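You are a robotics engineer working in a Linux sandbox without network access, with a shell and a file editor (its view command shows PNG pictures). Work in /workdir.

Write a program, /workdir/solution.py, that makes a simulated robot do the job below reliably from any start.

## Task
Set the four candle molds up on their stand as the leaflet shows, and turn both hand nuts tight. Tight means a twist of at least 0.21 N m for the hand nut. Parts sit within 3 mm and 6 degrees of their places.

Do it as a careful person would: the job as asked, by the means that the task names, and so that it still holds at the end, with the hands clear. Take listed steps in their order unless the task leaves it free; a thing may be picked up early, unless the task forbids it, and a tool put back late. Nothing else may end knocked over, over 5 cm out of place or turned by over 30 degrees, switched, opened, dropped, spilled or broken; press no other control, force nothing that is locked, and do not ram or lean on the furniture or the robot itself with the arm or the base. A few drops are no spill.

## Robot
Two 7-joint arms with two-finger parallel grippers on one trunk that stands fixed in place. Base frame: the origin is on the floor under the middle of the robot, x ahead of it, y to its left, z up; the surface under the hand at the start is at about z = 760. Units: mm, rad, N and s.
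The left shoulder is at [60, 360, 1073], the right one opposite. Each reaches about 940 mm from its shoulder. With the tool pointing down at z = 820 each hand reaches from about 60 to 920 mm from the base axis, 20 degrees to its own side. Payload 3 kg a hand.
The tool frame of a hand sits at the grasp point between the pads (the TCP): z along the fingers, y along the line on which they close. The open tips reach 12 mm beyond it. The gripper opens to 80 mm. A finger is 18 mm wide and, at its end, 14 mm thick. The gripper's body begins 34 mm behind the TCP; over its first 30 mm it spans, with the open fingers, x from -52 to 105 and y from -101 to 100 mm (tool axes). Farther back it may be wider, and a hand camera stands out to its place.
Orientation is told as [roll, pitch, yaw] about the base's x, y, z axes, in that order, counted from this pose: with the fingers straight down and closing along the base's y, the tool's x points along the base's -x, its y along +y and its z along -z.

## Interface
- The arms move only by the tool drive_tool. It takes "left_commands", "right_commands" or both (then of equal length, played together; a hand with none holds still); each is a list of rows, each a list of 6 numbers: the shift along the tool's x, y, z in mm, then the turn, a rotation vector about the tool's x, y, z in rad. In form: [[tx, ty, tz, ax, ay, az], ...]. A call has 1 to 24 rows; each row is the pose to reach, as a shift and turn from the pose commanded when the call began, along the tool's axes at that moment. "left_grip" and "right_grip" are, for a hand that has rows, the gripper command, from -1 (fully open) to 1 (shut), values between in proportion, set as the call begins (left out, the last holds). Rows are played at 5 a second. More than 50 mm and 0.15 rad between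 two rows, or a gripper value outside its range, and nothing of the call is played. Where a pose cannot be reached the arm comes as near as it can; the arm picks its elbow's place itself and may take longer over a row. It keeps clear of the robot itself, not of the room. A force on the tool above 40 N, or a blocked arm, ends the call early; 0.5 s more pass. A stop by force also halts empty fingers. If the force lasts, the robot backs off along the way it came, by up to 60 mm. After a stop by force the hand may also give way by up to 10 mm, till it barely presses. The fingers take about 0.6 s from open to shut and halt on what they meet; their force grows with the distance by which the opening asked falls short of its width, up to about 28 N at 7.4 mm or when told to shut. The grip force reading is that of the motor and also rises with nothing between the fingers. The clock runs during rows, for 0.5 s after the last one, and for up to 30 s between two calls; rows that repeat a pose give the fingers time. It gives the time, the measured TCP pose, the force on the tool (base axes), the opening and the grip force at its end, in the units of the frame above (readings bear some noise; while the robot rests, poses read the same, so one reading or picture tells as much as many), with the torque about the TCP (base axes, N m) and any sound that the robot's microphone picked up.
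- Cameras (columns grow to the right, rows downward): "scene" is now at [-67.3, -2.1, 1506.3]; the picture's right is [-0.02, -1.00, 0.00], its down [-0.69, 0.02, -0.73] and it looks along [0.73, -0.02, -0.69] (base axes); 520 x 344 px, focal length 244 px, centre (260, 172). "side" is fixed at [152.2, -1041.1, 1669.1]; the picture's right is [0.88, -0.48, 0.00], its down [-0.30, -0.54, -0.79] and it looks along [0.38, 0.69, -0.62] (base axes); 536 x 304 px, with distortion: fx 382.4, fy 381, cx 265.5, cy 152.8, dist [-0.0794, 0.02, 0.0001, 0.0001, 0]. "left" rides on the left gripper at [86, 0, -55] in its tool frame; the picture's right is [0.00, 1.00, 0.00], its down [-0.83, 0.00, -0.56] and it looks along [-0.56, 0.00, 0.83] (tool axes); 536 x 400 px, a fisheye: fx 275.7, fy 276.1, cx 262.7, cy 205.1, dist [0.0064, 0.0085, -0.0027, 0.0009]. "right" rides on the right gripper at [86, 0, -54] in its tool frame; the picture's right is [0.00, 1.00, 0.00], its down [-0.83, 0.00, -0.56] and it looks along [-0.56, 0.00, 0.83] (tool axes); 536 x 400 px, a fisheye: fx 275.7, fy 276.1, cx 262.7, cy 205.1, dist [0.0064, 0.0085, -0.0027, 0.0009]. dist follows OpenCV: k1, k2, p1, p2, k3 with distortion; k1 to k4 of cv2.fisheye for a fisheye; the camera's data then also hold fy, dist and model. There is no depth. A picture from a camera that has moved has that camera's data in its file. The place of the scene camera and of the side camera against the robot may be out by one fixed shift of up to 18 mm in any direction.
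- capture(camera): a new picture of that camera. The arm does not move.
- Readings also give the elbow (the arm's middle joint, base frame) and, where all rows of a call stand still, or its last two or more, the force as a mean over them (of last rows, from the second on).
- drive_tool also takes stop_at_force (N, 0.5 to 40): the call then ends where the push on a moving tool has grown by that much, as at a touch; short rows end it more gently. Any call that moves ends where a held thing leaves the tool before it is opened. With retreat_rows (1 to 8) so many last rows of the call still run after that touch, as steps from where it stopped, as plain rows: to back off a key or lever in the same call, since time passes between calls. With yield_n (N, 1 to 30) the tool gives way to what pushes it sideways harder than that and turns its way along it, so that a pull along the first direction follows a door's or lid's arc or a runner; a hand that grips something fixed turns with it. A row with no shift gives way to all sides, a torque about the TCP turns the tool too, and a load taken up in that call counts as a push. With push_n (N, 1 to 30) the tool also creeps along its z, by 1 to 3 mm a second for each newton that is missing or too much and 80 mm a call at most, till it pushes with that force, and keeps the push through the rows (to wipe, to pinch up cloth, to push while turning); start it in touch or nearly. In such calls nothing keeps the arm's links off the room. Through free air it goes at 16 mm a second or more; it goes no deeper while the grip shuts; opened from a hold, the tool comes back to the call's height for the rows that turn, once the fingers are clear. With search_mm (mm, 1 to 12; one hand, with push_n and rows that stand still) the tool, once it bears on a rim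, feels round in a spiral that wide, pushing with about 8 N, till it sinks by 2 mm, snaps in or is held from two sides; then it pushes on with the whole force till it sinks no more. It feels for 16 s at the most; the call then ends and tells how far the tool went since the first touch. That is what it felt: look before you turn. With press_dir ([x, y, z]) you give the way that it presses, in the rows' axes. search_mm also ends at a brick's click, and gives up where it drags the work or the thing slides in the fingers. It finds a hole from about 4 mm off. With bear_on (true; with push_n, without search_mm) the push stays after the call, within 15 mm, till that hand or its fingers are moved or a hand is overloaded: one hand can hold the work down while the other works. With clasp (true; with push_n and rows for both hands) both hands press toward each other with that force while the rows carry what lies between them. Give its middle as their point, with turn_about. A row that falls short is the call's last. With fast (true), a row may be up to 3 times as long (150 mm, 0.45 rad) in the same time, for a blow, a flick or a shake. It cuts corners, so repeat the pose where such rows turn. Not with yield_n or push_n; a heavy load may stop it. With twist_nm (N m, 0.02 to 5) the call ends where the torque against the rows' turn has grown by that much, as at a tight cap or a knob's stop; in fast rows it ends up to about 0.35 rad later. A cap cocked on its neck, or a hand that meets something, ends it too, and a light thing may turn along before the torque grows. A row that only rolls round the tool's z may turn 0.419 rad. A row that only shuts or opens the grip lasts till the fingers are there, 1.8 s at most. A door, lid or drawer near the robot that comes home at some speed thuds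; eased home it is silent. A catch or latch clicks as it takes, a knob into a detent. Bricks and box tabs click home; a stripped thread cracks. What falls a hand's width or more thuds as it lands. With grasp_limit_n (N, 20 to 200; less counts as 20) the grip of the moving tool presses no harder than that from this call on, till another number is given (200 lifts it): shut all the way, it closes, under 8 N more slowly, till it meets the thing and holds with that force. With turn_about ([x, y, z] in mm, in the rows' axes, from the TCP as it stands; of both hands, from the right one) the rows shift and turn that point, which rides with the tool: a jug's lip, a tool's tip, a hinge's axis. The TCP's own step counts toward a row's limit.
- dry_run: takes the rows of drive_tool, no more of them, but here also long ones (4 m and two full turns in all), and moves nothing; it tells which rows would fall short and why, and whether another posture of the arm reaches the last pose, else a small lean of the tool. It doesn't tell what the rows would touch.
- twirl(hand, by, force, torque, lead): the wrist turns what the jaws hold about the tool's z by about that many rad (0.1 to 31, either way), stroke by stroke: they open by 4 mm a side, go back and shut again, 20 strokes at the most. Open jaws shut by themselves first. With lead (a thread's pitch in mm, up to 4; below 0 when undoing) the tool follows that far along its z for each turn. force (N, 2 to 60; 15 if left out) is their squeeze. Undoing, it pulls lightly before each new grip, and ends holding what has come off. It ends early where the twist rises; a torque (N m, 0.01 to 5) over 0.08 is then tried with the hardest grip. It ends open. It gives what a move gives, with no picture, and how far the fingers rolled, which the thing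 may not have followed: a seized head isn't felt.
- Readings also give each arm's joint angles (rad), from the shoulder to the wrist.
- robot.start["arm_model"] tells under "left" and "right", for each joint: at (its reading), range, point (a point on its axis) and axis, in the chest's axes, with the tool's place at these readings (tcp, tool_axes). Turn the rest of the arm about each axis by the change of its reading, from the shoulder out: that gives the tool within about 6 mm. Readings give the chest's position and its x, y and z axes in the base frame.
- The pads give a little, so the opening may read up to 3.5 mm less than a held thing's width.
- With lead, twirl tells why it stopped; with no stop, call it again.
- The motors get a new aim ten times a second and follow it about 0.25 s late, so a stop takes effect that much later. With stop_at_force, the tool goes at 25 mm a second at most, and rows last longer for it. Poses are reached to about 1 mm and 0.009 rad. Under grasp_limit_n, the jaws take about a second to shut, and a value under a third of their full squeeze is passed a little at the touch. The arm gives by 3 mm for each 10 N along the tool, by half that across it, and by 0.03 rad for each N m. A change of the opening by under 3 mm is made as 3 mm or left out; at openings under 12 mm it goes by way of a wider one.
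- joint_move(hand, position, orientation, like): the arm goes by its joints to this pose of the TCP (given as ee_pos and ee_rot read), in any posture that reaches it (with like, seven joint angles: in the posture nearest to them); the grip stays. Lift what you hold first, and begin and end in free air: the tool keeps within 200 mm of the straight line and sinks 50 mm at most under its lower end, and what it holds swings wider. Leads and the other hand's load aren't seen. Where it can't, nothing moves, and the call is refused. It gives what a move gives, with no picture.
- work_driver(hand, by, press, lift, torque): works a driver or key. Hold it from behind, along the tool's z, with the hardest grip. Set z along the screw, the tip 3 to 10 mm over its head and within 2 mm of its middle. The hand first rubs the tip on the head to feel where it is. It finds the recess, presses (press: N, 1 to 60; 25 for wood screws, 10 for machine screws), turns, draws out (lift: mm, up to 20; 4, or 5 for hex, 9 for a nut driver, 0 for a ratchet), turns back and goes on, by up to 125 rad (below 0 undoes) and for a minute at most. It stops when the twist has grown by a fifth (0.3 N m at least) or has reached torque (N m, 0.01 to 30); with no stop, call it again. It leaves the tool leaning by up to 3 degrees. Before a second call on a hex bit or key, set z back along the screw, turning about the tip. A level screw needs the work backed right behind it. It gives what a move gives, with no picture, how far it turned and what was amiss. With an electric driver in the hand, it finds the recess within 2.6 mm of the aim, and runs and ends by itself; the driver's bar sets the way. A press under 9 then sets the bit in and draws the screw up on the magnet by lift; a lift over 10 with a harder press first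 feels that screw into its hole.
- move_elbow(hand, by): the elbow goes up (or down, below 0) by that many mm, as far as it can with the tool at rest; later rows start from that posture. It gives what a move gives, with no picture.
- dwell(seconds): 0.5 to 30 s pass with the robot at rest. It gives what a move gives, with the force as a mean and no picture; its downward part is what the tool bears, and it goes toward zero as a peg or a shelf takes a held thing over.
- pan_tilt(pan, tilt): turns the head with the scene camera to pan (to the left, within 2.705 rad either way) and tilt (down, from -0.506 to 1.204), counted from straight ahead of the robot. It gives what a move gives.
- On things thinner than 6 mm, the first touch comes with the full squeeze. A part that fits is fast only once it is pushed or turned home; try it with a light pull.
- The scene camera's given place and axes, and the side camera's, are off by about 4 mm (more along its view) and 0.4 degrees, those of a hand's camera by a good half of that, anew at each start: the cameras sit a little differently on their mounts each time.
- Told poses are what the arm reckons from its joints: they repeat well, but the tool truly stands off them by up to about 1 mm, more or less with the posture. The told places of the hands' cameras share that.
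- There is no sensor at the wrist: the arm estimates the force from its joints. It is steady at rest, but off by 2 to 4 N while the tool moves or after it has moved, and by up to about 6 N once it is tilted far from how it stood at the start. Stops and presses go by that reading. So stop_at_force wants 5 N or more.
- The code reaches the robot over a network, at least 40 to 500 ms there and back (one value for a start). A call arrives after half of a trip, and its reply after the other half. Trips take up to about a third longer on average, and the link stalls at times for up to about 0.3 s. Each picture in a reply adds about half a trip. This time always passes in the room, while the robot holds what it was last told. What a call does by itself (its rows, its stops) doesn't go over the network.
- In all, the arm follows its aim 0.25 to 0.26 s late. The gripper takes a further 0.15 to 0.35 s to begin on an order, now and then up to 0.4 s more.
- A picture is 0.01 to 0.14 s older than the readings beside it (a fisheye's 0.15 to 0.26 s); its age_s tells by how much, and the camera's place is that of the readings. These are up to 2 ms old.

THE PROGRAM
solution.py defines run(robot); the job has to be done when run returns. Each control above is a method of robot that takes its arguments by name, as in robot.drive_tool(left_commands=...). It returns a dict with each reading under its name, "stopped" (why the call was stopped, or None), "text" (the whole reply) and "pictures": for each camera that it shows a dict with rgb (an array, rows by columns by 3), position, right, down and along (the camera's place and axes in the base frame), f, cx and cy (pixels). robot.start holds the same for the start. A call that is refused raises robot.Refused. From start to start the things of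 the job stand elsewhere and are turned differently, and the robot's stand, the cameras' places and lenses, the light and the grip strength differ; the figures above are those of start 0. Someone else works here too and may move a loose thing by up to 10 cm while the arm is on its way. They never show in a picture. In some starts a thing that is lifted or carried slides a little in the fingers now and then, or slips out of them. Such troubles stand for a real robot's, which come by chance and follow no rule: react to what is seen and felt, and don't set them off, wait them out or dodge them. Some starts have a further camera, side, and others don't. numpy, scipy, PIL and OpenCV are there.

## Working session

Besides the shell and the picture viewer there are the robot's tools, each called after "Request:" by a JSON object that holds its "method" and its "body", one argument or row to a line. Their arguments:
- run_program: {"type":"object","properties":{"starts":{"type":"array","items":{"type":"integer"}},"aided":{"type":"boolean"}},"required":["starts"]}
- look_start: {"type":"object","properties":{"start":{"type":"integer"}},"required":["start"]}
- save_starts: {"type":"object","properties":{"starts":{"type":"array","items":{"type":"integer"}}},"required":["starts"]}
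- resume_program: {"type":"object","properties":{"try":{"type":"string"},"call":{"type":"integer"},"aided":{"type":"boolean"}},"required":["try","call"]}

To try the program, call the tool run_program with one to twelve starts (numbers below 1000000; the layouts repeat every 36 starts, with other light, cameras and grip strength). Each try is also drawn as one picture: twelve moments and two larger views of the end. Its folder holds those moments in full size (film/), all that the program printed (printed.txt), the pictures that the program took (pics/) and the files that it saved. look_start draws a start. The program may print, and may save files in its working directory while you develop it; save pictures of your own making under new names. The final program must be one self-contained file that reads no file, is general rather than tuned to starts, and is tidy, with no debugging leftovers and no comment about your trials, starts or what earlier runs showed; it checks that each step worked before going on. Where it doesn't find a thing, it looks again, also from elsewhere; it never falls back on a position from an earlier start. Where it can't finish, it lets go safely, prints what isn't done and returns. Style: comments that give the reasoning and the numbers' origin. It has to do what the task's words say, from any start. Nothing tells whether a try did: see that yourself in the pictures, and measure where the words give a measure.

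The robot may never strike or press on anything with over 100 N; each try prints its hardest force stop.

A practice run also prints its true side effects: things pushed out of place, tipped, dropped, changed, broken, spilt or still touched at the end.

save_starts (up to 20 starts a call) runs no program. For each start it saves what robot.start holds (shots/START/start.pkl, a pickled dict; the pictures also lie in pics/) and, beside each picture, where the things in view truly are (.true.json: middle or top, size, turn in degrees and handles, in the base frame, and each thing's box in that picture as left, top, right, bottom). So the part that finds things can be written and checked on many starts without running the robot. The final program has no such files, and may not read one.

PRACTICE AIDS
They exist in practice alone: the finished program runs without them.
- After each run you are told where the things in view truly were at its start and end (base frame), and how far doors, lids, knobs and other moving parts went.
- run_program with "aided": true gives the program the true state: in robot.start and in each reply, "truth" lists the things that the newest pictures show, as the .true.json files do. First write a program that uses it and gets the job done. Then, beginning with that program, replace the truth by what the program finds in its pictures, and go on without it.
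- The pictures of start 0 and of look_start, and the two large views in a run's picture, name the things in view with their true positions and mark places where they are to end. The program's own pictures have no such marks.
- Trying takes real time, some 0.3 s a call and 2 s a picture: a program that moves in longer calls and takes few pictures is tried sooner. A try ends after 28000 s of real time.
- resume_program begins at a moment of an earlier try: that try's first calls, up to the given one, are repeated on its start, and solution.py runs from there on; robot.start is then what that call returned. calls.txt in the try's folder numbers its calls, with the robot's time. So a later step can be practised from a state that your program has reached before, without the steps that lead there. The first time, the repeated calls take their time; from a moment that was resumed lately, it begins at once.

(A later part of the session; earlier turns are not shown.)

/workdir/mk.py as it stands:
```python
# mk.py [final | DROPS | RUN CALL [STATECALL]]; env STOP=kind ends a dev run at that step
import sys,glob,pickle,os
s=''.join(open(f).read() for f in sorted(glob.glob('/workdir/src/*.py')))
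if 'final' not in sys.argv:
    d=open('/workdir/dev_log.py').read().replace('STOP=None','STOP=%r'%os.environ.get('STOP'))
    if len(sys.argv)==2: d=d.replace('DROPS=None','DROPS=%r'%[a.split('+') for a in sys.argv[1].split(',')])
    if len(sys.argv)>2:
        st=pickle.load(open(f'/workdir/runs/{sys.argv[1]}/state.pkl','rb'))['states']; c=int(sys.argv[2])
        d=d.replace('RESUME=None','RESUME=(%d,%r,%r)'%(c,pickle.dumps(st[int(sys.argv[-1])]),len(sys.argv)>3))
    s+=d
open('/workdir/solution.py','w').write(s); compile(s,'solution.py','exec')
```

```bash
cd /workdir && grep -n "MOVE turn" -A200 runs/042_start335/log.txt | grep -v "twirl None" | cut -c1-230 | head -90; grep -n "PRINT" -B6 -A12 runs/042_start335/log.txt | cut -c1-250 | head -40
```

```text
231:[373 638s] MOVE turn 140.0 False
232-[376 641s]    stand [ 798.1 -111.   771. ] -0.11 1.00/117
233-[376 641s]    placed nut 140.0 True [-0.2  0.1 -0.3] 0.96/80 
234-[378 648s]    feel 10 False off [-0.2  0.  -0.2] gap 42.0 
248-[408 823s]    stand [ 797.4 -111.2  770.9] -0.11 0.98/97
249-[408 823s]    placed nut 140.0 True [-0.1 -0.  -6.2] 0.78/80 
250:[408 823s] MOVE turn -140.0 True
251-[412 834s]    stand [ 799.1 -110.8  770.9] -0.07 0.80/146
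252-[412 834s]    placed nut -140.0 True [-0.2  0.5  0.4] 0.38/80 
253-[414 839s]    feel 10 False off [-0.7 -0.4  0.5] gap 41.6 
271-[450 1079s]   stop twirl the twist at the wrist rose to the torque asked for ['fingers rolled: 0.035', 'strokes: 2'] [799.6, -251.4, 912.4] [0.13, -0.1, -0.02] 45.2 -2.24
272-[454 1086s]    stand [ 799.7 -111.4  770.8] -0.22 0.89/170
273-[454 1086s]    placed nut -140.0 True [-0.2  0.3 -7. ] 0.91/80 
274:[454 1086s] MOVE turn 140.0 True
275-[458 1096s]    stand [ 797.9 -111.6  770.7] -0.19 0.98/93
276-[458 1096s]    placed nut 140.0 True [-0.1  0.1 -6.2] 0.75/80 
277-[460 1104s]    feel 10 False off [-0.3 -0.3  0. ] gap 42.4 
280-[466 1152s]   stop twirl the twist at the wrist rose to the torque asked for ['fingers rolled: 0.995', 'strokes: 2'] [799.1, 28.1, 913.0] [-0.24, -0.07, -0.03] 48.8 -1.14
281-[471 1161s]    stand [ 797.8 -111.8  770.7] -0.18 0.95/118
282-[471 1161s]    placed nut 140.0 True [ 0.   0.  -6.7] 0.81/80 
283:[471 1161s] MOVE turn -140.0 True
284-[475 1172s]    stand [ 799.5 -111.3  770.7] -0.14 0.85/148
285-[475 1172s]    placed nut -140.0 True [-0.2  0.4 -7. ] 0.91/80 
286-[477 1178s]    feel 10 False off [-0.4  0.3 -0.3] gap 42.2 
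287-[479 1193s]   stop twirl the twist at the wrist rose to the torque asked for ['fingers rolled: 0.209', 'strokes: 2'] [799.0, -251.3, 912.6] [0.05, -0.1, 0.06] 48.0 -2.16
288-[483 1201s]    stand [ 799.4 -111.3  770.7] -0.17 0.81/182
289-[483 1201s]    placed nut -140.0 True [-0.2  0.4 -7. ] 0.91/80 
290-[509 1233s]    stand [ 799.1 -111.7  771.2] -0.20 0.89/2286
291-[509 1233s]    placed plug 96.0 True [-0.1 -0.7  0. ] 0.89/101 
292-[509 1233s]    placed pin 96.0 True [-0.4 -1.   0.1] 0.85/310 
293-[509 1233s]    placed plug 32.0 True [ 0.1  0.5 -0.1] 0.94/81 
294-[509 1233s]    placed pin 32.0 True [-0.4  0.3  0.1] 0.76/307 
295-[509 1233s]    placed plug -32.0 True [ 0.4 -0.1 -0. ] 0.89/65 
296-[509 1233s]    placed pin -32.0 True [ 0.1 -0.1  0. ] 0.78/303 
297-[509 1233s]    placed plug -96.0 True [-0.4 -0.1 -0. ] 0.99/78 
298-[509 1233s]    placed pin -96.0 True [-0.7 -0.5  0.2] 0.76/304 
299-[509 1233s] PINS {96.0: ([1.4, 0.9], 1.67), 32.0: ([-0.1, 3.2], 3.25), -32.0: ([1.6, -2.3], 2.77), -96.0: ([0.9, 1.7], 1.98)}
300-[509 1233s] MOVE tip 32.0 [ 0.1 -3.2]
301-[513 1247s]    stand [ 798.5 -111.6  771.2] -0.34 0.88/204
302-[514 1250s]    feel 8 False off [ 0.3 -0.2 -0.5] gap 44.0 
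303-[516 1253s] MOVE tip -32.0 [-1.6  2.3]
304-[519 1260s]    stand [ 799.6 -111.4  771.1] -0.17 0.92/183
305-[520 1263s]    feel 8 False off [ 0.  -0.1  0.5] gap 44.0 
306-[548 1297s]    stand [ 799.1 -111.7  771.4] -0.20 0.89/2287
307-[548 1297s]    placed plug 96.0 True [-0.1 -0.8 -0.1] 0.77/100 
308-[548 1297s]    placed pin 96.0 True [-0.  -0.9 -0.1] 0.80/312 
309-[548 1297s]    placed plug 32.0 True [-0.3  0.3  0. ] 0.95/80 
310-[548 1297s]    placed pin 32.0 True [-0.8  0.4  0. ] 0.72/322 
311-[548 1297s]    placed plug -32.0 True [-0.5  0.4 -0. ] 0.86/63 
312-[548 1297s]    placed pin -32.0 True [-0.4  0.4  0. ] 0.73/322 
313-[548 1297s]    placed plug -96.0 True [-0.6  0.1  0. ] 0.92/77 
314-[548 1297s]    placed pin -96.0 True [-0.9 -0.2  0. ] 0.78/307 
315-[548 1297s] PINS {96.0: ([1.6, 1.0], 1.87), 32.0: ([-0.2, -1.8], 1.83), -32.0: ([-0.6, 2.9], 2.98), -96.0: ([0.8, 1.8], 1.94)}
316-[548 1297s] MOVE tip -32.0 [ 0.6 -2.9]
317-[551 1306s]    stand [ 799.6 -111.4  771.3] -0.26 0.93/216
318-[552 1309s]    feel 8 False off [0.1 0.2 0.1] gap 43.6 
319-[580 1343s]    stand [ 799.  -111.6  771.3] -0.17 0.85/2283
320-[580 1343s]    placed plug 96.0 True [-0.1 -0.7 -0.1] 0.94/97 
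321-[580 1343s]    placed pin 96.0 True [-0.  -0.7  0.1] 0.86/310 
322-[580 1343s]    placed plug 32.0 True [-0.3  0.4 -0. ] 0.85/79 
323-[580 1343s]    placed pin 32.0 True [-0.4  0.8  0.1] 0.80/322 
324-[580 1343s]    placed plug -32.0 True [ 0.3 -0.1 -0.1] 0.79/63 
325-[580 1343s]    placed pin -32.0 True [ 0.6  0.1 -0.1] 0.80/302 
326-[580 1343s]    placed plug -96.0 True [-0.5 -0.1 -0. ] 0.96/79 
327-[580 1343s]    placed pin -96.0 True [-0.8 -0.4  0. ] 0.79/307 
328-[580 1343s] PINS {96.0: ([1.7, 0.8], 1.85), 32.0: ([0.2, -1.6], 1.61), -32.0: ([1.2, -2.0], 2.3), -96.0: ([0.8, 1.9], 2.01)}
329-[582 1353s] PRINT Done.
330-[582 1353s] END cpu 92 elbow 381.1 [('bar', 0.0), ('nut', -140.0), ('nut', 140.0), ('pin', -96.0), ('pin', -32.0), ('pin', 32.0), ('pin', 96.0), ('plug', -96.0), ('plug', -32.0), ('plug', 32.0), ('plug', 96.0), ('tube', -96.0)
210-[322 554s]    feel 10 False off [-0.5 -0.1 -0.1] gap 42.0 
211-[323 554s]    follow nut [ 664.3 -341.8  771.2] 0.98/83 
212-[326 561s]   stop drive_tool stopped in row 18 (right hand): the held thing left the tool; the commanded pose is now the measured one []
213-[326 561s]   SOUND heard: thud
214-[326 561s]   SOUND stopped in row 18 (right hand): the held thing left the tool; the commanded pose is now the measured one
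215-[326 561s]   STUCK from [ 664.4 -341.7  819. ] yaw 68 z [  -0.    0. -100.] roll 21 slack 195 at [617.4  64.5 956. ] yaw 80 z [   0.    0. -100.] roll -2 slack 95 goals ['[ 664.4 -341.7  954.3] yaw 68 z [  -0.    0. -100.] roll 21 slack 189', '[6
216:[326 561s] PRINT Looking again: the right arm did not get to its goal: stopped in row 18 (right hand): the held thing left the tool; the commanded pose is now the measured one
217-[353 605s]    placed nut 140.0 False [-0.1  0.1 -9. ] 0.16/222 
218-[353 605s] SURVEY board [ 739.7 -110.7  758.2] block [ 834.  -353.1  771.4] nut(625,12,779|0) missing {}
219-[353 605s] MOVE nut left [625.7  12.5 779.4] -> 140.0 cost 0.7 yaw -57->140 lean -4
220-[356 612s]    follow nut [626.   12.2 770.6] 0.96/80 
221-[358 615s]    follow nut [626.3  11.9 770.8] 0.97/80 
222-[359 618s]    feel 10 False off [ 0.1  0.3 -0.4] gap 41.6 
223-[360 618s]    follow nut [626.6  11.7 770.7] 0.89/80 
224-[365 628s]    load [-1.9  0.6 18.7] 0.08/61 [797.   29.5 937.7] 
225-[365 628s]    stand [ 798.  -111.   771.4] -0.01 0.99/97
226-[367 630s]    stand [ 798.1 -111.1  771.2] -0.06 0.98/129
227-[368 632s]    feel 6 True off [0.  0.4 9.4] gap 29.2 stopped in row 5 (left hand): the force on the tool changed 
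228-[370 634s]    feel 12 True off [-0.3  0.   6. ] gap 29.2 
--
323-[580 1343s]    placed pin 32.0 True [-0.4  0.8  0.1] 0.80/322 
324-[580 1343s]    placed plug -32.0 True [ 0.3 -0.1 -0.1] 0.79/63 
325-[580 1343s]    placed pin -32.0 True [ 0.6  0.1 -0.1] 0.80/302 
326-[580 1343s]    placed plug -96.0 True [-0.5 -0.1 -0. ] 0.96/79 
327-[580 1343s]    placed pin -96.0 True [-0.8 -0.4  0. ] 0.79/307 
328-[580 1343s] PINS {96.0: ([1.7, 0.8], 1.85), 32.0: ([0.2, -1.6], 1.61), -32.0: ([1.2, -2.0], 2.3), -96.0: ([0.8, 1.9], 2.01)}
329:[582 1353s] PRINT Done.
330-[582 1353s] END cpu 92 elbow 381.1 [('bar', 0.0), ('nut', -140.0), ('nut', 140.0), ('pin', -96.0), ('pin', -32.0), ('pin', 32.0), ('pin', 96.0), ('plug', -96.0), ('plug', -32.0), ('plug', 32.0), ('plug', 96.0), ('tube', -96.0), ('tube', -32.0), (
```

View /workdir/runs/042_start335/film.png

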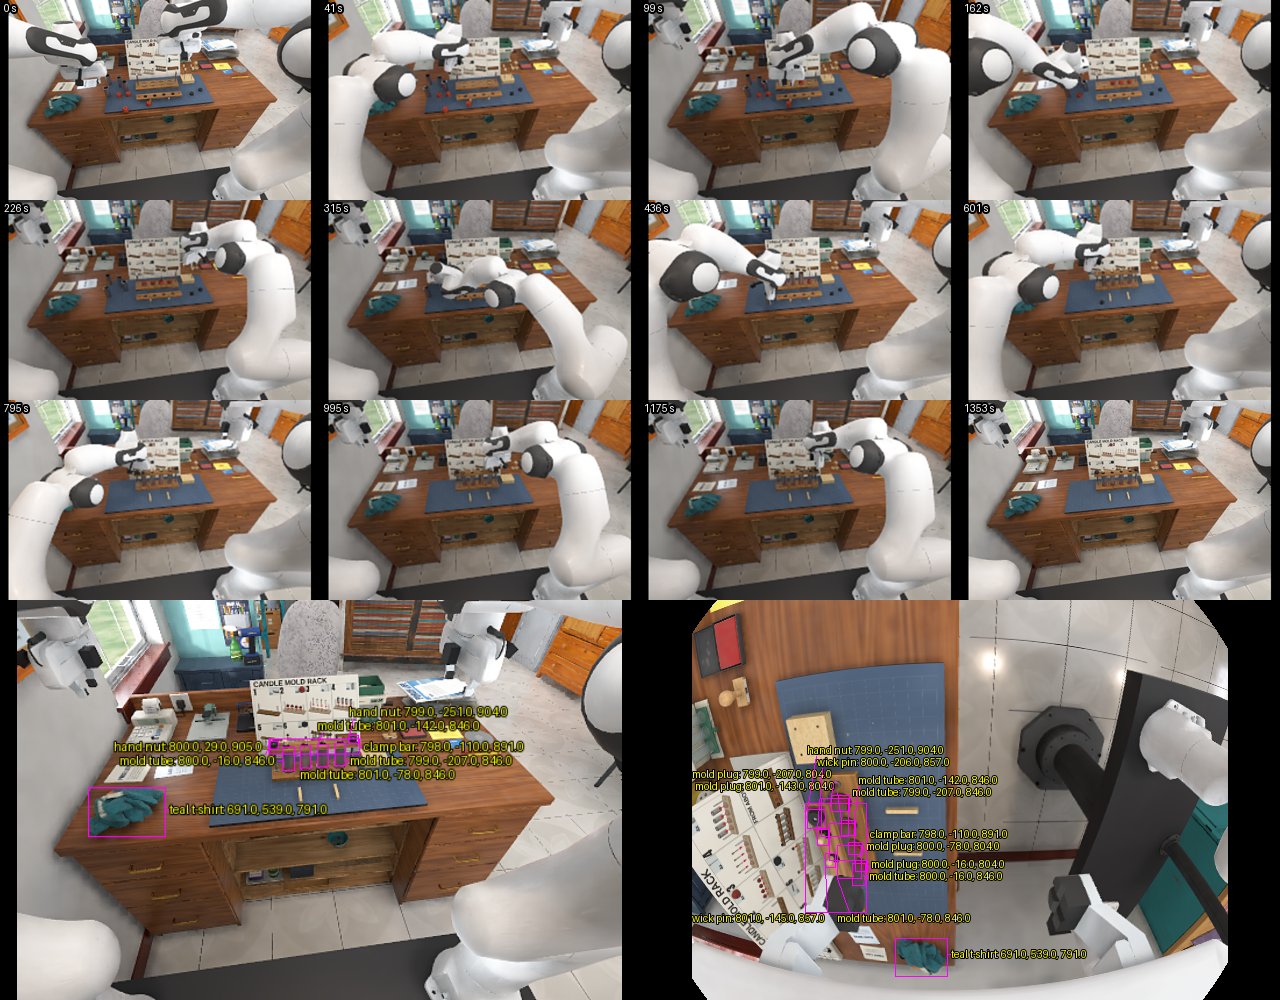

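```bash
cd /workdir && cp -r src src_042 && cat src/a_geom.py && sed -n 1,224p src/b_fit.py
```

```text
"""Sets four candle molds up on their stand and turns both hand nuts tight.

The leaflet's order is plugs, wick pins, tubes, clamp bar, hand nuts. Everything is found with
the two hand cameras, by fitting a model's outline to their pictures. Each part is measured
before the grasp, in the fingers and in its place, and is set down by touch. At the end the pins
are measured once more, as they lean in their holes. After any trouble the hand is emptied, the
desk is looked over anew, and the job goes on from what is seen.
"""
import copy

import cv2
import numpy as np
from scipy import ndimage
from scipy.spatial import cKDTree
from scipy.spatial.transform import Rotation

# ---------------------------------------------------------------------------
# Sizes of the kit in mm, measured in close pictures of the hand cameras.
# Every part has its origin at the middle of its foot; long parts lie along y.
# ---------------------------------------------------------------------------
DESK_Z = 760.0              # as the task gives it; the board's fit refines it
BOARD = (165.0, 365.0, 12.0)
BLOCK, BLOCK_AT = (43.0, 47.5, 28.0), (95.0, -242.5, 12.0)    # the pins' block, fixed on it
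BLOCK_HOLES = [(x, y, 4.0) for x in (-25, 25) for y in (-27.5, 27.5)]    # their floors
BASE = (45.0, 160.0, 18.0)  # the stand's base: half width, half length, height
BASE_FEET = 5.0
RING_Y = (96.0, 32.0, -32.0, -96.0)
RING_IN, RING_OUT, RING_TOP = 20.6, 24.0, 26.2
STUD_Y = (140.0, -140.0)
STUD_SHOULDER, STUD_TOP = 110.0, 138.0
FOOT_R, FLANGE_R, FLANGE_FOOT, FLANGE_H = 19.1, 20.0, 2.2, 14.0
SPIGOT_R, SPIGOT_H, PLUG_TOP_R, PLUG_H = 15.2, 22.0, 13.7, 25.0
FUNNEL_R = 4.2
TUBE_R, BORE_R, TUBE_H = 18.0, 15.5, 80.0
ROD_R, KNOB_R, KNOB_FOOT, PIN_H = 1.8, 6.5, 106.0, 122.0
BAR = (24.0, 158.0, 10.0)
POUR_R, STUD_HOLE_R = 12.0, 4.3
NUT_FLAT, NUT_H, NUT_HOLE_R, BOSS_R, BOSS_H = 15.0, 17.0, 4.1, 9.0, 5.2

X, Y, Z = np.eye(3)


def unit(v):
    return v / (np.linalg.norm(v, axis=-1, keepdims=True) + 1e-12)


def turn(vector):
    return Rotation.from_rotvec(vector).as_matrix()


def rot_z(degrees):
    return turn(np.radians(degrees) * Z)


def turn_of(matrix):
    return Rotation.from_matrix(matrix).as_rotvec()


def wrap(degrees, period=360.0):
    return (degrees + period / 2) % period - period / 2


class Frame:
    """A place and its axes (the columns of R)."""

    def __init__(self, p=(0, 0, 0), R=None):
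        self.p = np.array(p, float)
        self.R = np.eye(3) if R is None else np.array(R, float)

    def __matmul__(self, other):
        return Frame(self.out(other.p), self.R @ other.R)

    def inv(self):
        return Frame(-self.p @ self.R, self.R.T)

    def out(self, points):
        return np.asarray(points, float) @ self.R.T + self.p

    def into(self, points):
        return (np.asarray(points, float) - self.p) @ self.R

    def moved(self, shift=(0, 0, 0), spin=(0, 0, 0)):
        return Frame(self.p + shift, turn(np.array(spin, float)) @ self.R)

    @property
    def yaw(self):
        return np.degrees(np.arctan2(-self.R[0, 1], self.R[1, 1]))

    @property
    def tilt(self):
        return np.degrees(np.arccos(np.clip(self.R[2, 2], -1, 1)))


class Solid:
    """A box, or a cylinder along z, by its middle and half sizes."""

    def __init__(self, middle, half, rounded=False):
        self.middle, self.half = np.array(middle, float), np.array(half, float)
        self.rounded = rounded

    def distance(self, points):
        q = np.abs(points - self.middle)
        if self.rounded:
            q = np.stack([np.hypot(q[..., 0], q[..., 1]), q[..., 2]], -1) - self.half[1:]
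        else:
            q = q - self.half
        return np.sqrt((np.maximum(q, 0) ** 2).sum(-1)) + np.minimum(q.max(-1), 0)

    def hides(self, points, eye, grow):
        """Which points have this solid, grown by so many mm, between them and the eye."""
        o, d, half = points - self.middle, eye - points + 1e-9, self.half + grow
        a, b = (-half - o) / d, (half - o) / d
        near, far = np.minimum(a, b).max(-1), np.maximum(a, b).min(-1)
        if self.rounded:
            dd = (d[:, :2] ** 2).sum(-1)
            mid = -(o[:, :2] * d[:, :2]).sum(-1) / dd
            room = mid ** 2 - ((o[:, :2] ** 2).sum(-1) - half[0] ** 2) / dd
            root = np.sqrt(np.maximum(room, 0))
            near = np.maximum(near, mid - root)
            far = np.where(room > 0, np.minimum(far, mid + root), -1)
        return np.maximum(near, 0) < np.minimum(far, 1)

    def skin(self, step):
        """Points on the surface, about a step apart."""
        axes = [np.linspace(-h, h, int(np.ceil(2 * h / step)) + 1) for h in self.half]
        if self.rounded:
            r = self.half[0]
            a = np.linspace(0, 2 * np.pi, max(6, int(2 * np.pi * r / step)), endpoint=False)
            rim = np.stack([np.cos(a), np.sin(a), 0 * a], -1) * r
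            points = [rim + z * Z for z in axes[2]] + [rim[::2] / 2 + self.half[2] * Z]
            return np.vstack(points) + self.middle
        grid = np.stack(np.meshgrid(*axes), -1).reshape(-1, 3)
        return grid[(np.abs(grid) > self.half - 1e-6).any(-1)] + self.middle


def box(x0, x1, y0, y1, z0, z1):
    low, high = np.array([x0, y0, z0], float), np.array([x1, y1, z1], float)
    return Solid((low + high) / 2, np.abs(high - low) / 2)


def slab(size):
    return box(-size[0], size[0], -size[1], size[1], 0, size[2])


def cylinder(r, z0, z1, y=0.0):
    return Solid((0, y, (z0 + z1) / 2), (r, r, abs(z1 - z0) / 2), True)


SOLIDS = {
    "stand": [slab(BASE)]
    + [cylinder(5, BASE[2], STUD_SHOULDER, y) for y in STUD_Y]
    + [cylinder(4, STUD_SHOULDER, STUD_TOP, y) for y in STUD_Y]
    + [cylinder(RING_OUT, BASE[2], RING_TOP, y) for y in RING_Y],
    "plug": [cylinder(FLANGE_R, FLANGE_FOOT, FLANGE_H), cylinder(FOOT_R, 0, FLANGE_FOOT),
             cylinder(SPIGOT_R, FLANGE_H, SPIGOT_H), cylinder(PLUG_TOP_R, SPIGOT_H, PLUG_H)],
    "tube": [cylinder(TUBE_R, 0, TUBE_H)],
    "pin": [cylinder(ROD_R, 0, KNOB_FOOT), cylinder(KNOB_R, KNOB_FOOT, PIN_H)],
    "bar": [slab(BAR)],
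    "nut": [cylinder(BOSS_R, 0, BOSS_H), cylinder(NUT_FLAT, BOSS_H, NUT_H)],
    "block": [slab(BLOCK)],
    "board": [slab(BOARD)] + [box(-104, -36, y - 5, y + 5, 0, 24) for y in (-65, 65)],  # bar rests
}
HEIGHT = {"stand": BASE[2], "plug": PLUG_H, "tube": TUBE_H, "pin": PIN_H, "bar": BAR[2],
          "nut": NUT_H, "block": BLOCK[2], "board": BOARD[2]}


def part_skin(kind, frame, step):
    return frame.out(np.vstack([solid.skin(step) for solid in SOLIDS[kind]]))


def hand_solids(gap):
    """The hand in its tool frame, as the other hand's camera shows it."""
    g = gap / 2
    solids = [box(-22, 22, -103, 103, -60, -34), box(-29, 29, -103, 103, -100, -60),
              box(-52, -29, -16, 16, -83, -47),      # the box opposite the camera
              box(74, 108, -13, 13, -82, -47),       # the camera
              box(29, 80, -6, 6, -96, -66),          # its bracket
              cylinder(46, -270, -100), box(-33, 33, -92, 92, -152, -100)]
    for s in (-1, 1):                                # a finger slants out behind its pad
        solids += [box(-9, 9, s * g, s * (g + 14.5), -5, 12),
                   box(-10, 10, s * (g + 6), s * (g + 20), -13, -5),
                   box(-10.5, 10.5, s * (g + 2), s * (g + 26), -34, -13)]
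    return solids


# ---------------------------------------------------------------------------
# Pictures, and fitting a part's outline to them
# ---------------------------------------------------------------------------
class View:
    """A picture of a hand's fisheye camera, with the hand's pose when it was taken."""

    def __init__(self, picture, tool, gap, mount):
        self.rgb = picture["rgb"].astype(np.float32)
        u, _, v = np.linalg.svd(np.array([picture["right"], picture["down"], picture["along"]]).T)
        self.told = Frame(picture["position"], u @ v)
        self.eye = self.told @ mount
        self.tool, self.gap = tool, gap
        self.f = np.array([picture["f"], picture.get("fy", picture["f"])])
        self.c = np.array([picture["cx"], picture["cy"]])
        self.k = np.array(picture.get("dist", [0, 0, 0, 0]), float)

    def bend(self, angle):
        t = angle * angle
        return 1 + t * (self.k[0] + t * (self.k[1] + t * (self.k[2] + t * self.k[3])))

    def project(self, points):
        q = self.eye.into(points)
        r = np.hypot(q[..., 0], q[..., 1]) + 1e-9
        angle = np.arctan2(r, q[..., 2])
        return q[..., :2] * (angle * self.bend(angle) / r)[..., None] * self.f + self.c

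    def sample(self, pixels):
        pixels = pixels.astype(np.float32)
        return cv2.remap(self.rgb, pixels[..., 0], pixels[..., 1], cv2.INTER_CUBIC)

    def shows(self, points, margin=6):
        """Which points lie in the picture and not behind the hand itself."""
        points = np.atleast_2d(points)
        pixels = self.project(points)
        seen = ((pixels > margin) & (pixels < np.array(self.rgb.shape[1::-1]) - margin)).all(-1)
        seen &= np.linalg.norm((pixels - self.c) / self.f, axis=-1) < 1.06   # black corners
        q, eye = self.tool.into(points), self.tool.into(self.eye.p)
        hand = hand_solids(self.gap)
        for solid in hand[:1] + hand[7:]:
            seen &= ~solid.hides(q, eye, 1.0)
        return seen


# Colour mixes that are high on the part's side of an edge; either of a pair may answer.
# They are linear in R, G, B, so blur does not shift the edge, and a colour cast keeps their signs.
RED = np.array([1.0, -1.8, 0.0] * 2)               # a plug against anything else
WOOD = np.array([1.0, 0.0, -1.0] * 2)              # wood against the blue board
METAL = np.array([0.0, 0.0, 1.0] * 2)              # a ring's top against wood
LIGHT = np.array([0.4, 0.4, 0.2] * 2)
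PALE = np.array([0.0, 0.0, 1.0, 0.7, 0.0, 0.0])    # brighter than the board or than the desk
ANY = np.zeros(6)                                  # any change of colour


def circle(r, z, mix, y=0.0, n=40):
    """Edge points as rows of place, direction, outward side and colour mix."""
    a = np.arange(n) * 2 * np.pi / n
    out = np.stack([np.cos(a), np.sin(a), 0 * a], -1)
    return np.hstack([out * r + [0, y, z], np.cross(Z, out), out, np.tile(mix, (n, 1))])


def line(a, b, out, mix, step):
    n = max(2, int(np.linalg.norm(b - a) / step))
    t = (np.arange(n)[:, None] + 1) / (n + 1)
    return np.hstack([a + t * (b - a), np.tile(np.r_[unit(b - a), out, mix], (n, 1))])


def limbs(eye, r, z0, z1, mix, step, y=0.0):
    """The two lines along which a cylinder meets its background."""
    heading = np.arctan2(eye[1] - y, eye[0])
    half = np.arccos(min(1.0, r / (np.hypot(eye[0], eye[1] - y) + 1e-9)))
    sides = [np.array([np.cos(a), np.sin(a), 0]) for a in (heading - half, heading + half)]
    rows = np.vstack([line(s * r + [0, y, z0], s * r + [0, y, z1], s, mix, step) for s in sides])
    return rows if half > 0.2 else rows[:0]


def skyline(rim, eye, up):
    """Of the rim of a top (up 1) or a foot (up -1), the part with just one face in view."""
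    ray = eye - rim[:, :3]
    rim = rim[((ray * rim[:, 6:9]).sum(-1) > 0) != (ray[:, 2] * up > 0)]
    rim[:, 8] = up
    return rim


def drum(eye, r, z0, z1, mix, n):
    return np.vstack([skyline(circle(r, z0, mix, n=n), eye, -1), limbs(eye, r, z0, z1, mix, 2.0),
                      skyline(circle(r, z1, mix, n=n), eye, 1)])


def prism(eye, corners, z0, z1, mix, step):
    ends = np.roll(corners, -1, 0)
    outs = unit(np.cross(ends - corners, Z))
    faces = ((eye - corners) * outs).sum(-1) > 0
    rows = []
    for i, (a, b) in enumerate(zip(corners, ends)):
        rows += [skyline(line(a + z * Z, b + z * Z, outs[i], mix, step), eye, up)
                 for z, up in ((z0, -1), (z1, 1))]
        if faces[i] != faces[i - 1]:
            rows.append(line(a + z0 * Z, a + z1 * Z, outs[i] + outs[i - 1], mix, step))
    return np.vstack(rows)


def rectangle(size):
    return np.array([[1, 1, 0], [-1, 1, 0], [-1, -1, 0], [1, -1, 0]]) * np.array(size)


def outline(kind, eye):
    """The edges that a part shows to an eye, in the part's own frame."""
    rims, marks, inside = [], [], []     # against the background, on the part, in its bore
    above, below = bool(eye[2] > HEIGHT[kind]), bool(eye[2] < 0)
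    if kind == "board":
        rims = [prism(eye, rectangle(BOARD), 0, BOARD[2], -WOOD, 15.0)]
    elif kind == "block":
        rims = [prism(eye, rectangle(BLOCK), 0, BLOCK[2], WOOD, 4.0)]
    elif kind == "stand":
        rims = [prism(eye, rectangle(BASE), BASE_FEET, BASE[2], WOOD, 6.0)]
        for y in RING_Y:
            marks += [circle(RING_OUT, RING_TOP, METAL, y), circle(RING_IN, RING_TOP, -METAL, y)]
    elif kind == "plug":
        rims = [skyline(circle(FOOT_R, 0, RED, n=60), eye, -1),
                drum(eye, FLANGE_R, FLANGE_FOOT, FLANGE_H, RED, 60),
                drum(eye, SPIGOT_R, FLANGE_H, SPIGOT_H, RED, 40),
                skyline(circle(PLUG_TOP_R, PLUG_H, RED), eye, 1)]
        marks = above * [circle(FUNNEL_R, PLUG_H, -LIGHT, n=24)]
    elif kind == "tube":
        end, far, up = (TUBE_H, 0, -1) if eye[2] > TUBE_H / 2 else (0, TUBE_H, 1)
        rims = [limbs(eye, TUBE_R, 0, TUBE_H, ANY, 5.0), skyline(circle(TUBE_R, far, ANY), eye, up)]
        if abs(unit(eye - end * Z)[2]) > 0.25 and (above or below):
            marks = [circle(TUBE_R, end, PALE), circle(BORE_R, end, -LIGHT)]
            bore = circle(BORE_R, far, ANY)
            mouth = bore[:, :3] + (eye - bore[:, :3]) * (end - far) / (eye[2] - far)
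            inside = [bore[np.hypot(mouth[:, 0], mouth[:, 1]) < BORE_R - 1.5]]
        else:
            rims.append(skyline(circle(TUBE_R, end, ANY), eye, -up))
    elif kind == "pin":
        rims = [drum(eye, KNOB_R, KNOB_FOOT, PIN_H, ANY, 24),
                limbs(eye, ROD_R, 0, KNOB_FOOT, ANY, 4.0)]
    elif kind == "bar":
        rims = [prism(eye, rectangle(BAR), 0, BAR[2], WOOD, 6.0)]
        marks = [circle(POUR_R, BAR[2], -LIGHT, y, 30) for y in RING_Y]
        marks += [circle(STUD_HOLE_R, BAR[2], -LIGHT, y, 14) for y in STUD_Y]
    else:
        a = np.radians(22.5 + 45 * np.arange(8))
        corners = np.stack([np.cos(a), np.sin(a), 0 * a], -1) * NUT_FLAT / np.cos(np.pi / 8)
        rims = [prism(eye, corners, BOSS_H, NUT_H, -PALE, 1.8)]
        marks = [drum(eye, BOSS_R, 0, BOSS_H, WOOD, 24)]
        marks += above * [circle(NUT_HOLE_R, NUT_H, -LIGHT, n=20)]
        marks += below * [circle(NUT_HOLE_R, 0, -LIGHT, n=20)]
    rims = np.vstack(rims)
    if kind == "plug":       # red on red shows nothing
        for solid in SOLIDS[kind]:
            rims = rims[~solid.hides(eye + 2 * (rims[:, :3] - eye), eye, -0.3)]
    edges = np.vstack([rims] + marks)
    for solid in SOLIDS[kind]:
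        edges = edges[~solid.hides(edges[:, :3], eye, -0.4)]
    return np.vstack([edges] + inside)


def visible_edges(view, kind, frame, others):
    """A part's edge points in the base frame, less those that something hides."""
    edges = outline(kind, frame.into(view.eye.p))
    edges = np.hstack([frame.out(edges[:, :3]), edges[:, 3:6] @ frame.R.T,
                       edges[:, 6:9] @ frame.R.T, edges[:, 9:]])
    edges = edges[view.shows(edges[:, :3])]
    if kind == "tube" and frame.tilt > 45:      # a lying one's end may be lit or in the shade
        edges[:, 9:] = ANY
    # Starting 3 mm toward the eye keeps what a part stands on from hiding it.
    points = edges[:, :3] + 3 * unit(view.eye.p - edges[:, :3])
    seen = np.ones(len(edges), bool)
    for other_kind, other in others:
        q, eye = other.into(points), other.into(view.eye.p)
        for solid in SOLIDS[other_kind]:
            seen &= ~solid.hides(q, eye, 0.7)
    return edges[seen]


def match_edges(view, edges, window):
    """Looks across each edge for the real one.

    Gives its offset in pixels, how sure that is (0 to 1), and the pixels that the
    edge moves per mm of each base axis.
    """
    points = edges[:, :3]
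    pixels = view.project(points)
    slope = np.stack([view.project(points + 0.1 * a) - pixels for a in (X, Y, Z)], -1) * 10
    along = unit(np.einsum("nij,nj->ni", slope, edges[:, 3:6]))
    across = along[:, ::-1] * [1, -1]
    across *= np.sign(np.einsum("ni,nij,nj->n", across, slope, edges[:, 6:9]) + 1e-9)[:, None]
    steps = np.arange(-window - 2, window + 2.01, 0.5)
    strip = sum(view.sample(pixels[:, None] + steps[:, None] * across[:, None] + t * along[:, None])
                for t in (-1, 0, 1)) / 3
    fall = -2 * ndimage.gaussian_filter1d(strip, 1.4, axis=1, order=1, mode="nearest")
    mix = edges[:, 9:].reshape(-1, 2, 3)
    strength = np.where(mix.any((1, 2))[:, None], np.einsum("nsc,nmc->nsm", fall, mix).max(-1),
                        np.linalg.norm(fall, axis=-1) * 0.6)
    peak = (strength >= np.roll(strength, 1, 1)) & (strength >= np.roll(strength, -1, 1))
    nearness = np.exp(-(steps / window) ** 2) * (np.abs(steps) <= window)
    i = np.clip(np.argmax(strength * peak * nearness, 1), 1, len(steps) - 2)
    n = np.arange(len(i))
    before, top, after = strength[n, i - 1], strength[n, i], strength[n, i + 1]
    offset = steps[i] + 0.25 * np.clip((before - after) / (before - 2 * top + after - 1e-9), -1, 1)
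    sure = np.clip((top - 1.5) / 4, 0, 1) * peak[n, i]     # grain makes about 1.5 levels a pixel
    return offset, sure, np.einsum("ni,nij->nj", across, slope)


class Fit:
    """A fitted pose; score is the share of the visible outline that was found on its place."""

    def __init__(self, frame, score, count, mount=None):
        self.frame, self.score, self.count, self.mount = frame, score, count, mount
        self.merit = count * (score - 0.5)     # a point found adds 1/2, a point missed takes it

    def refutes(self, least):
        """A thing that is all but hidden shows neither that it is there nor that it is gone."""
        return self.count > 20 and self.score < least


def freedom(shift, spin=(0, 0, 0), axes=np.eye(3)):
    """How far a fit may move a part: mm along and degrees about the given axes."""
    return np.block([[axes * np.array(shift), np.zeros((3, 3))],
                     [np.zeros((3, 3)), axes * np.radians(spin)]])
```

```bash
cd /workdir && cat src/d_find.py; python3 mk.py final; awk 'length>100{print FILENAME": "FNR}' solution.py; python3 -m pyflakes solution.py 2>&1 | head; wc solution.py; grep -n "print(" solution.py; grep -n "open(\|truth\|pickle" solution.py
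```

```text
# ---------------------------------------------------------------------------
# Finding things anywhere on the desk
# ---------------------------------------------------------------------------
CELL = 1.5     # mm; the search covers the desk as far as the arms reach
GRID = np.stack(np.meshgrid(np.arange(500, 980, CELL), np.arange(-720, 480, CELL), 0.0,
                            indexing="ij"), -1)[:, :, 0]

# How a thing stands out from above: the height over the board at which it does, the mix of
# log colours, its shape (half width, half length, corner radius, and the width of the rim that
# counts) and the turns worth trying.
SIGNS = {
    "board": (0, (-1, 0, 1), (BOARD[0], BOARD[1], 0, 40), range(-12, 13, 3)),
    "stand": (BASE[2], (1, 0, -1), (BASE[0], BASE[1], 0, 20), range(-48, 49, 3)),
    "bar": (18, (1, 0, -1), (BAR[0], BAR[1], 0, 12), range(-90, 90, 3)),
    "plug": (13, (1, -1, 0), (19, 19, 19, 19), [0]),
    "nut": (9, (0, 0, -1), (14, 14, 14, 14), [0]),                 # against the blue board
    "fallen nut": (9, (-0.5, 0, -0.5), (14, 14, 14, 14), [0]),     # against the brown desk
    "tube": (TUBE_H, (0.3, 0.4, 0.3), (TUBE_R, TUBE_R, TUBE_R, 2.5), [0]),
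    "lying tube": (16, (0, 0.5, 0.5), (12, 39, 0, 12), range(-90, 90, 15)),
    "pin": (6, (0.5, 1, -0.7), (KNOB_R, KNOB_R, KNOB_R, KNOB_R), [0]),    # a fallen one's knob
}


def stencil(shape, yaw):
    """Weights that take a shape's mean, less the mean of what lies close round it."""
    wide, long, corner, rim = shape
    band = 2.5 if rim < 4 else 5.0 if wide < 20 else 12.0
    n = int((np.hypot(wide, long) + 2 * band) / CELL)
    xy = np.mgrid[-n:n + 1, -n:n + 1].transpose(1, 2, 0) * CELL @ rot_z(yaw)[:2, :2]
    q = np.abs(xy) - [wide - corner, long - corner]
    d = np.linalg.norm(np.maximum(q, 0), axis=-1) + np.minimum(q.max(-1), 0) - corner
    inside, around = (d <= 0) & (d >= -rim), (d > band / 2) & (d < band * 1.5)
    if rim < 4:      # a tube's bore is darker than its rim too
        around |= (d < -rim - 1) & (d > -rim - 5)
    return (inside / inside.sum() - around / around.sum()).astype(np.float32)


def spots(views, sign, floor, count, allowed=True):
    """The likeliest places of a thing, best first, as frames on the board's level."""
    height, mix, shape, yaws = SIGNS[sign]
    points = GRID + (floor + height) * Z
    total, weights = 0.0, 0.0
    for view in views:
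        coarse = points[2::4, 2::4]
        seen = view.shows(coarse.reshape(-1, 3)).reshape(coarse.shape[:2])
        near = (200 / np.linalg.norm(coarse - view.eye.p, axis=-1)) ** 3
        weight = cv2.resize(seen * near, points.shape[1::-1])
        total += weight * (np.log(np.maximum(view.sample(view.project(points)), 0) + 12) @ mix)
        weights += weight
    # The views agree only on what really lies at this height; the rest is smeared.
    seen = (weights > 0.03).astype(np.float32)
    picture = (total / (weights + 1e-6)).astype(np.float32) * seen
    best, best_yaw = np.full(seen.shape, -9.0), np.zeros(seen.shape)
    for yaw in yaws:
        weight, answer = stencil(shape, yaw), 0.0
        for side in (1, -1):
            part = np.maximum(side * weight, 0)
            cover = cv2.filter2D(seen, -1, part, borderType=cv2.BORDER_CONSTANT)
            mean = cv2.filter2D(picture, -1, part, borderType=cv2.BORDER_CONSTANT) / (cover + 1e-3)
            answer += np.where(cover > 0.6, side * mean, -9)
        best_yaw[answer > best] = yaw
        best = np.maximum(best, answer)
    found, best = [], np.where(allowed, best, -9)
    while len(found) < count and best.max() > 0.08:
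        i = np.unravel_index(np.argmax(best), best.shape)
        found.append(Frame(GRID[i] + floor * Z, rot_z(best_yaw[i])))
        best[np.linalg.norm(GRID - GRID[i], axis=-1) < max(20, shape[0] * 1.3)] = -9
    return found


def nearest_views(views, point, count=3):
    views = [v for v in views if v.shows(point, 15)[0]]
    return sorted(views, key=lambda v: np.linalg.norm(v.eye.p - point))[:count]


def resting_poses(sign, spot, tipped):
    """The poses in which a thing seen at this spot may lie: upright, or any other."""
    if sign == "lying tube":
        R = spot.R @ turn(np.pi / 2 * X)
        return [Frame(spot.p + 12 * Z - R[:, 2] * TUBE_H / 2, R)] * tipped
    if sign == "pin":
        axes = [rot_z(h) @ turn(np.radians(88) * Y) for h in range(0, 360, 10)]
        return [Frame(spot.p + 3 * Z - R[:, 2] * (PIN_H - 8), R) for R in axes] * tipped
    kind = sign.split()[-1]
    spins = [rot_z(a) for a in ((0, 22.5) if kind == "nut" else (0,))]
    if kind == "bar":    # on its rests, which are 12 mm high, on the board, or half on something
        slopes = [turn(s * v) for s in (-1, 1) for v in (0.06 * X, 0.3 * Y)]
        poses = [Frame(6 * Z, R) for R in slopes] if tipped else [Frame(12 * Z), Frame()]
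        return [spot @ pose for pose in poses]
    if not tipped:
        return [Frame(spot.p, spot.R @ R) for R in spins]
    if kind not in ("plug", "nut"):
        return []
    # Leaning on the board's edge, on the side, on two rims, or upside down.
    axes = [rot_z(h) @ turn(np.radians(t) * Y) for t in (42, 90, 125) for h in range(0, 360, 45)]
    axes = [R @ spin for R in axes + [turn(np.pi * Y)] for spin in spins]
    return [Frame(spot.p + 9 * Z - R[:, 2] * HEIGHT[kind] / 2, R) for R in axes]


def best_pose(views, kind, starts, others):
    """Fits from every start, and once more from the best few."""
    def refit(frame, windows):
        spin = {"nut": 15, "stand": 3, "bar": 3, "board": 3}.get(kind, 0)
        if frame.tilt > 1:
            free = freedom((5, 5, 5), (15, 15, spin), frame.R)
        else:
            free = freedom((6, 6, 4), (0, 0, spin))
        return fit(views, kind, frame, free, others, windows, PIN_H - 8 if kind == "pin" else None)
    fits = sorted((refit(s, (9, 5, 2.5)) for s in starts), key=lambda f: -f.score)[:4]
    return max((refit(f.frame, (5, 3, 2, 2)) for f in fits), key=lambda f: f.merit, default=None)
python3.13: No module named pyflakes
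 1811 11931 91139 solution.py
1575:            print("Trying again:", trouble)
1795:                print("Looking again:", trouble)
1803:            print("The hand is not parked:", trouble)
1807:        print("Not done: " + ", ".join(undone) if undone else "Done.")
```

```bash
cd /workdir && cp solution.py final_043.py && md5sum solution.py
```

```text
37ec2b41507bd260e789a46d968279d8  solution.py
```

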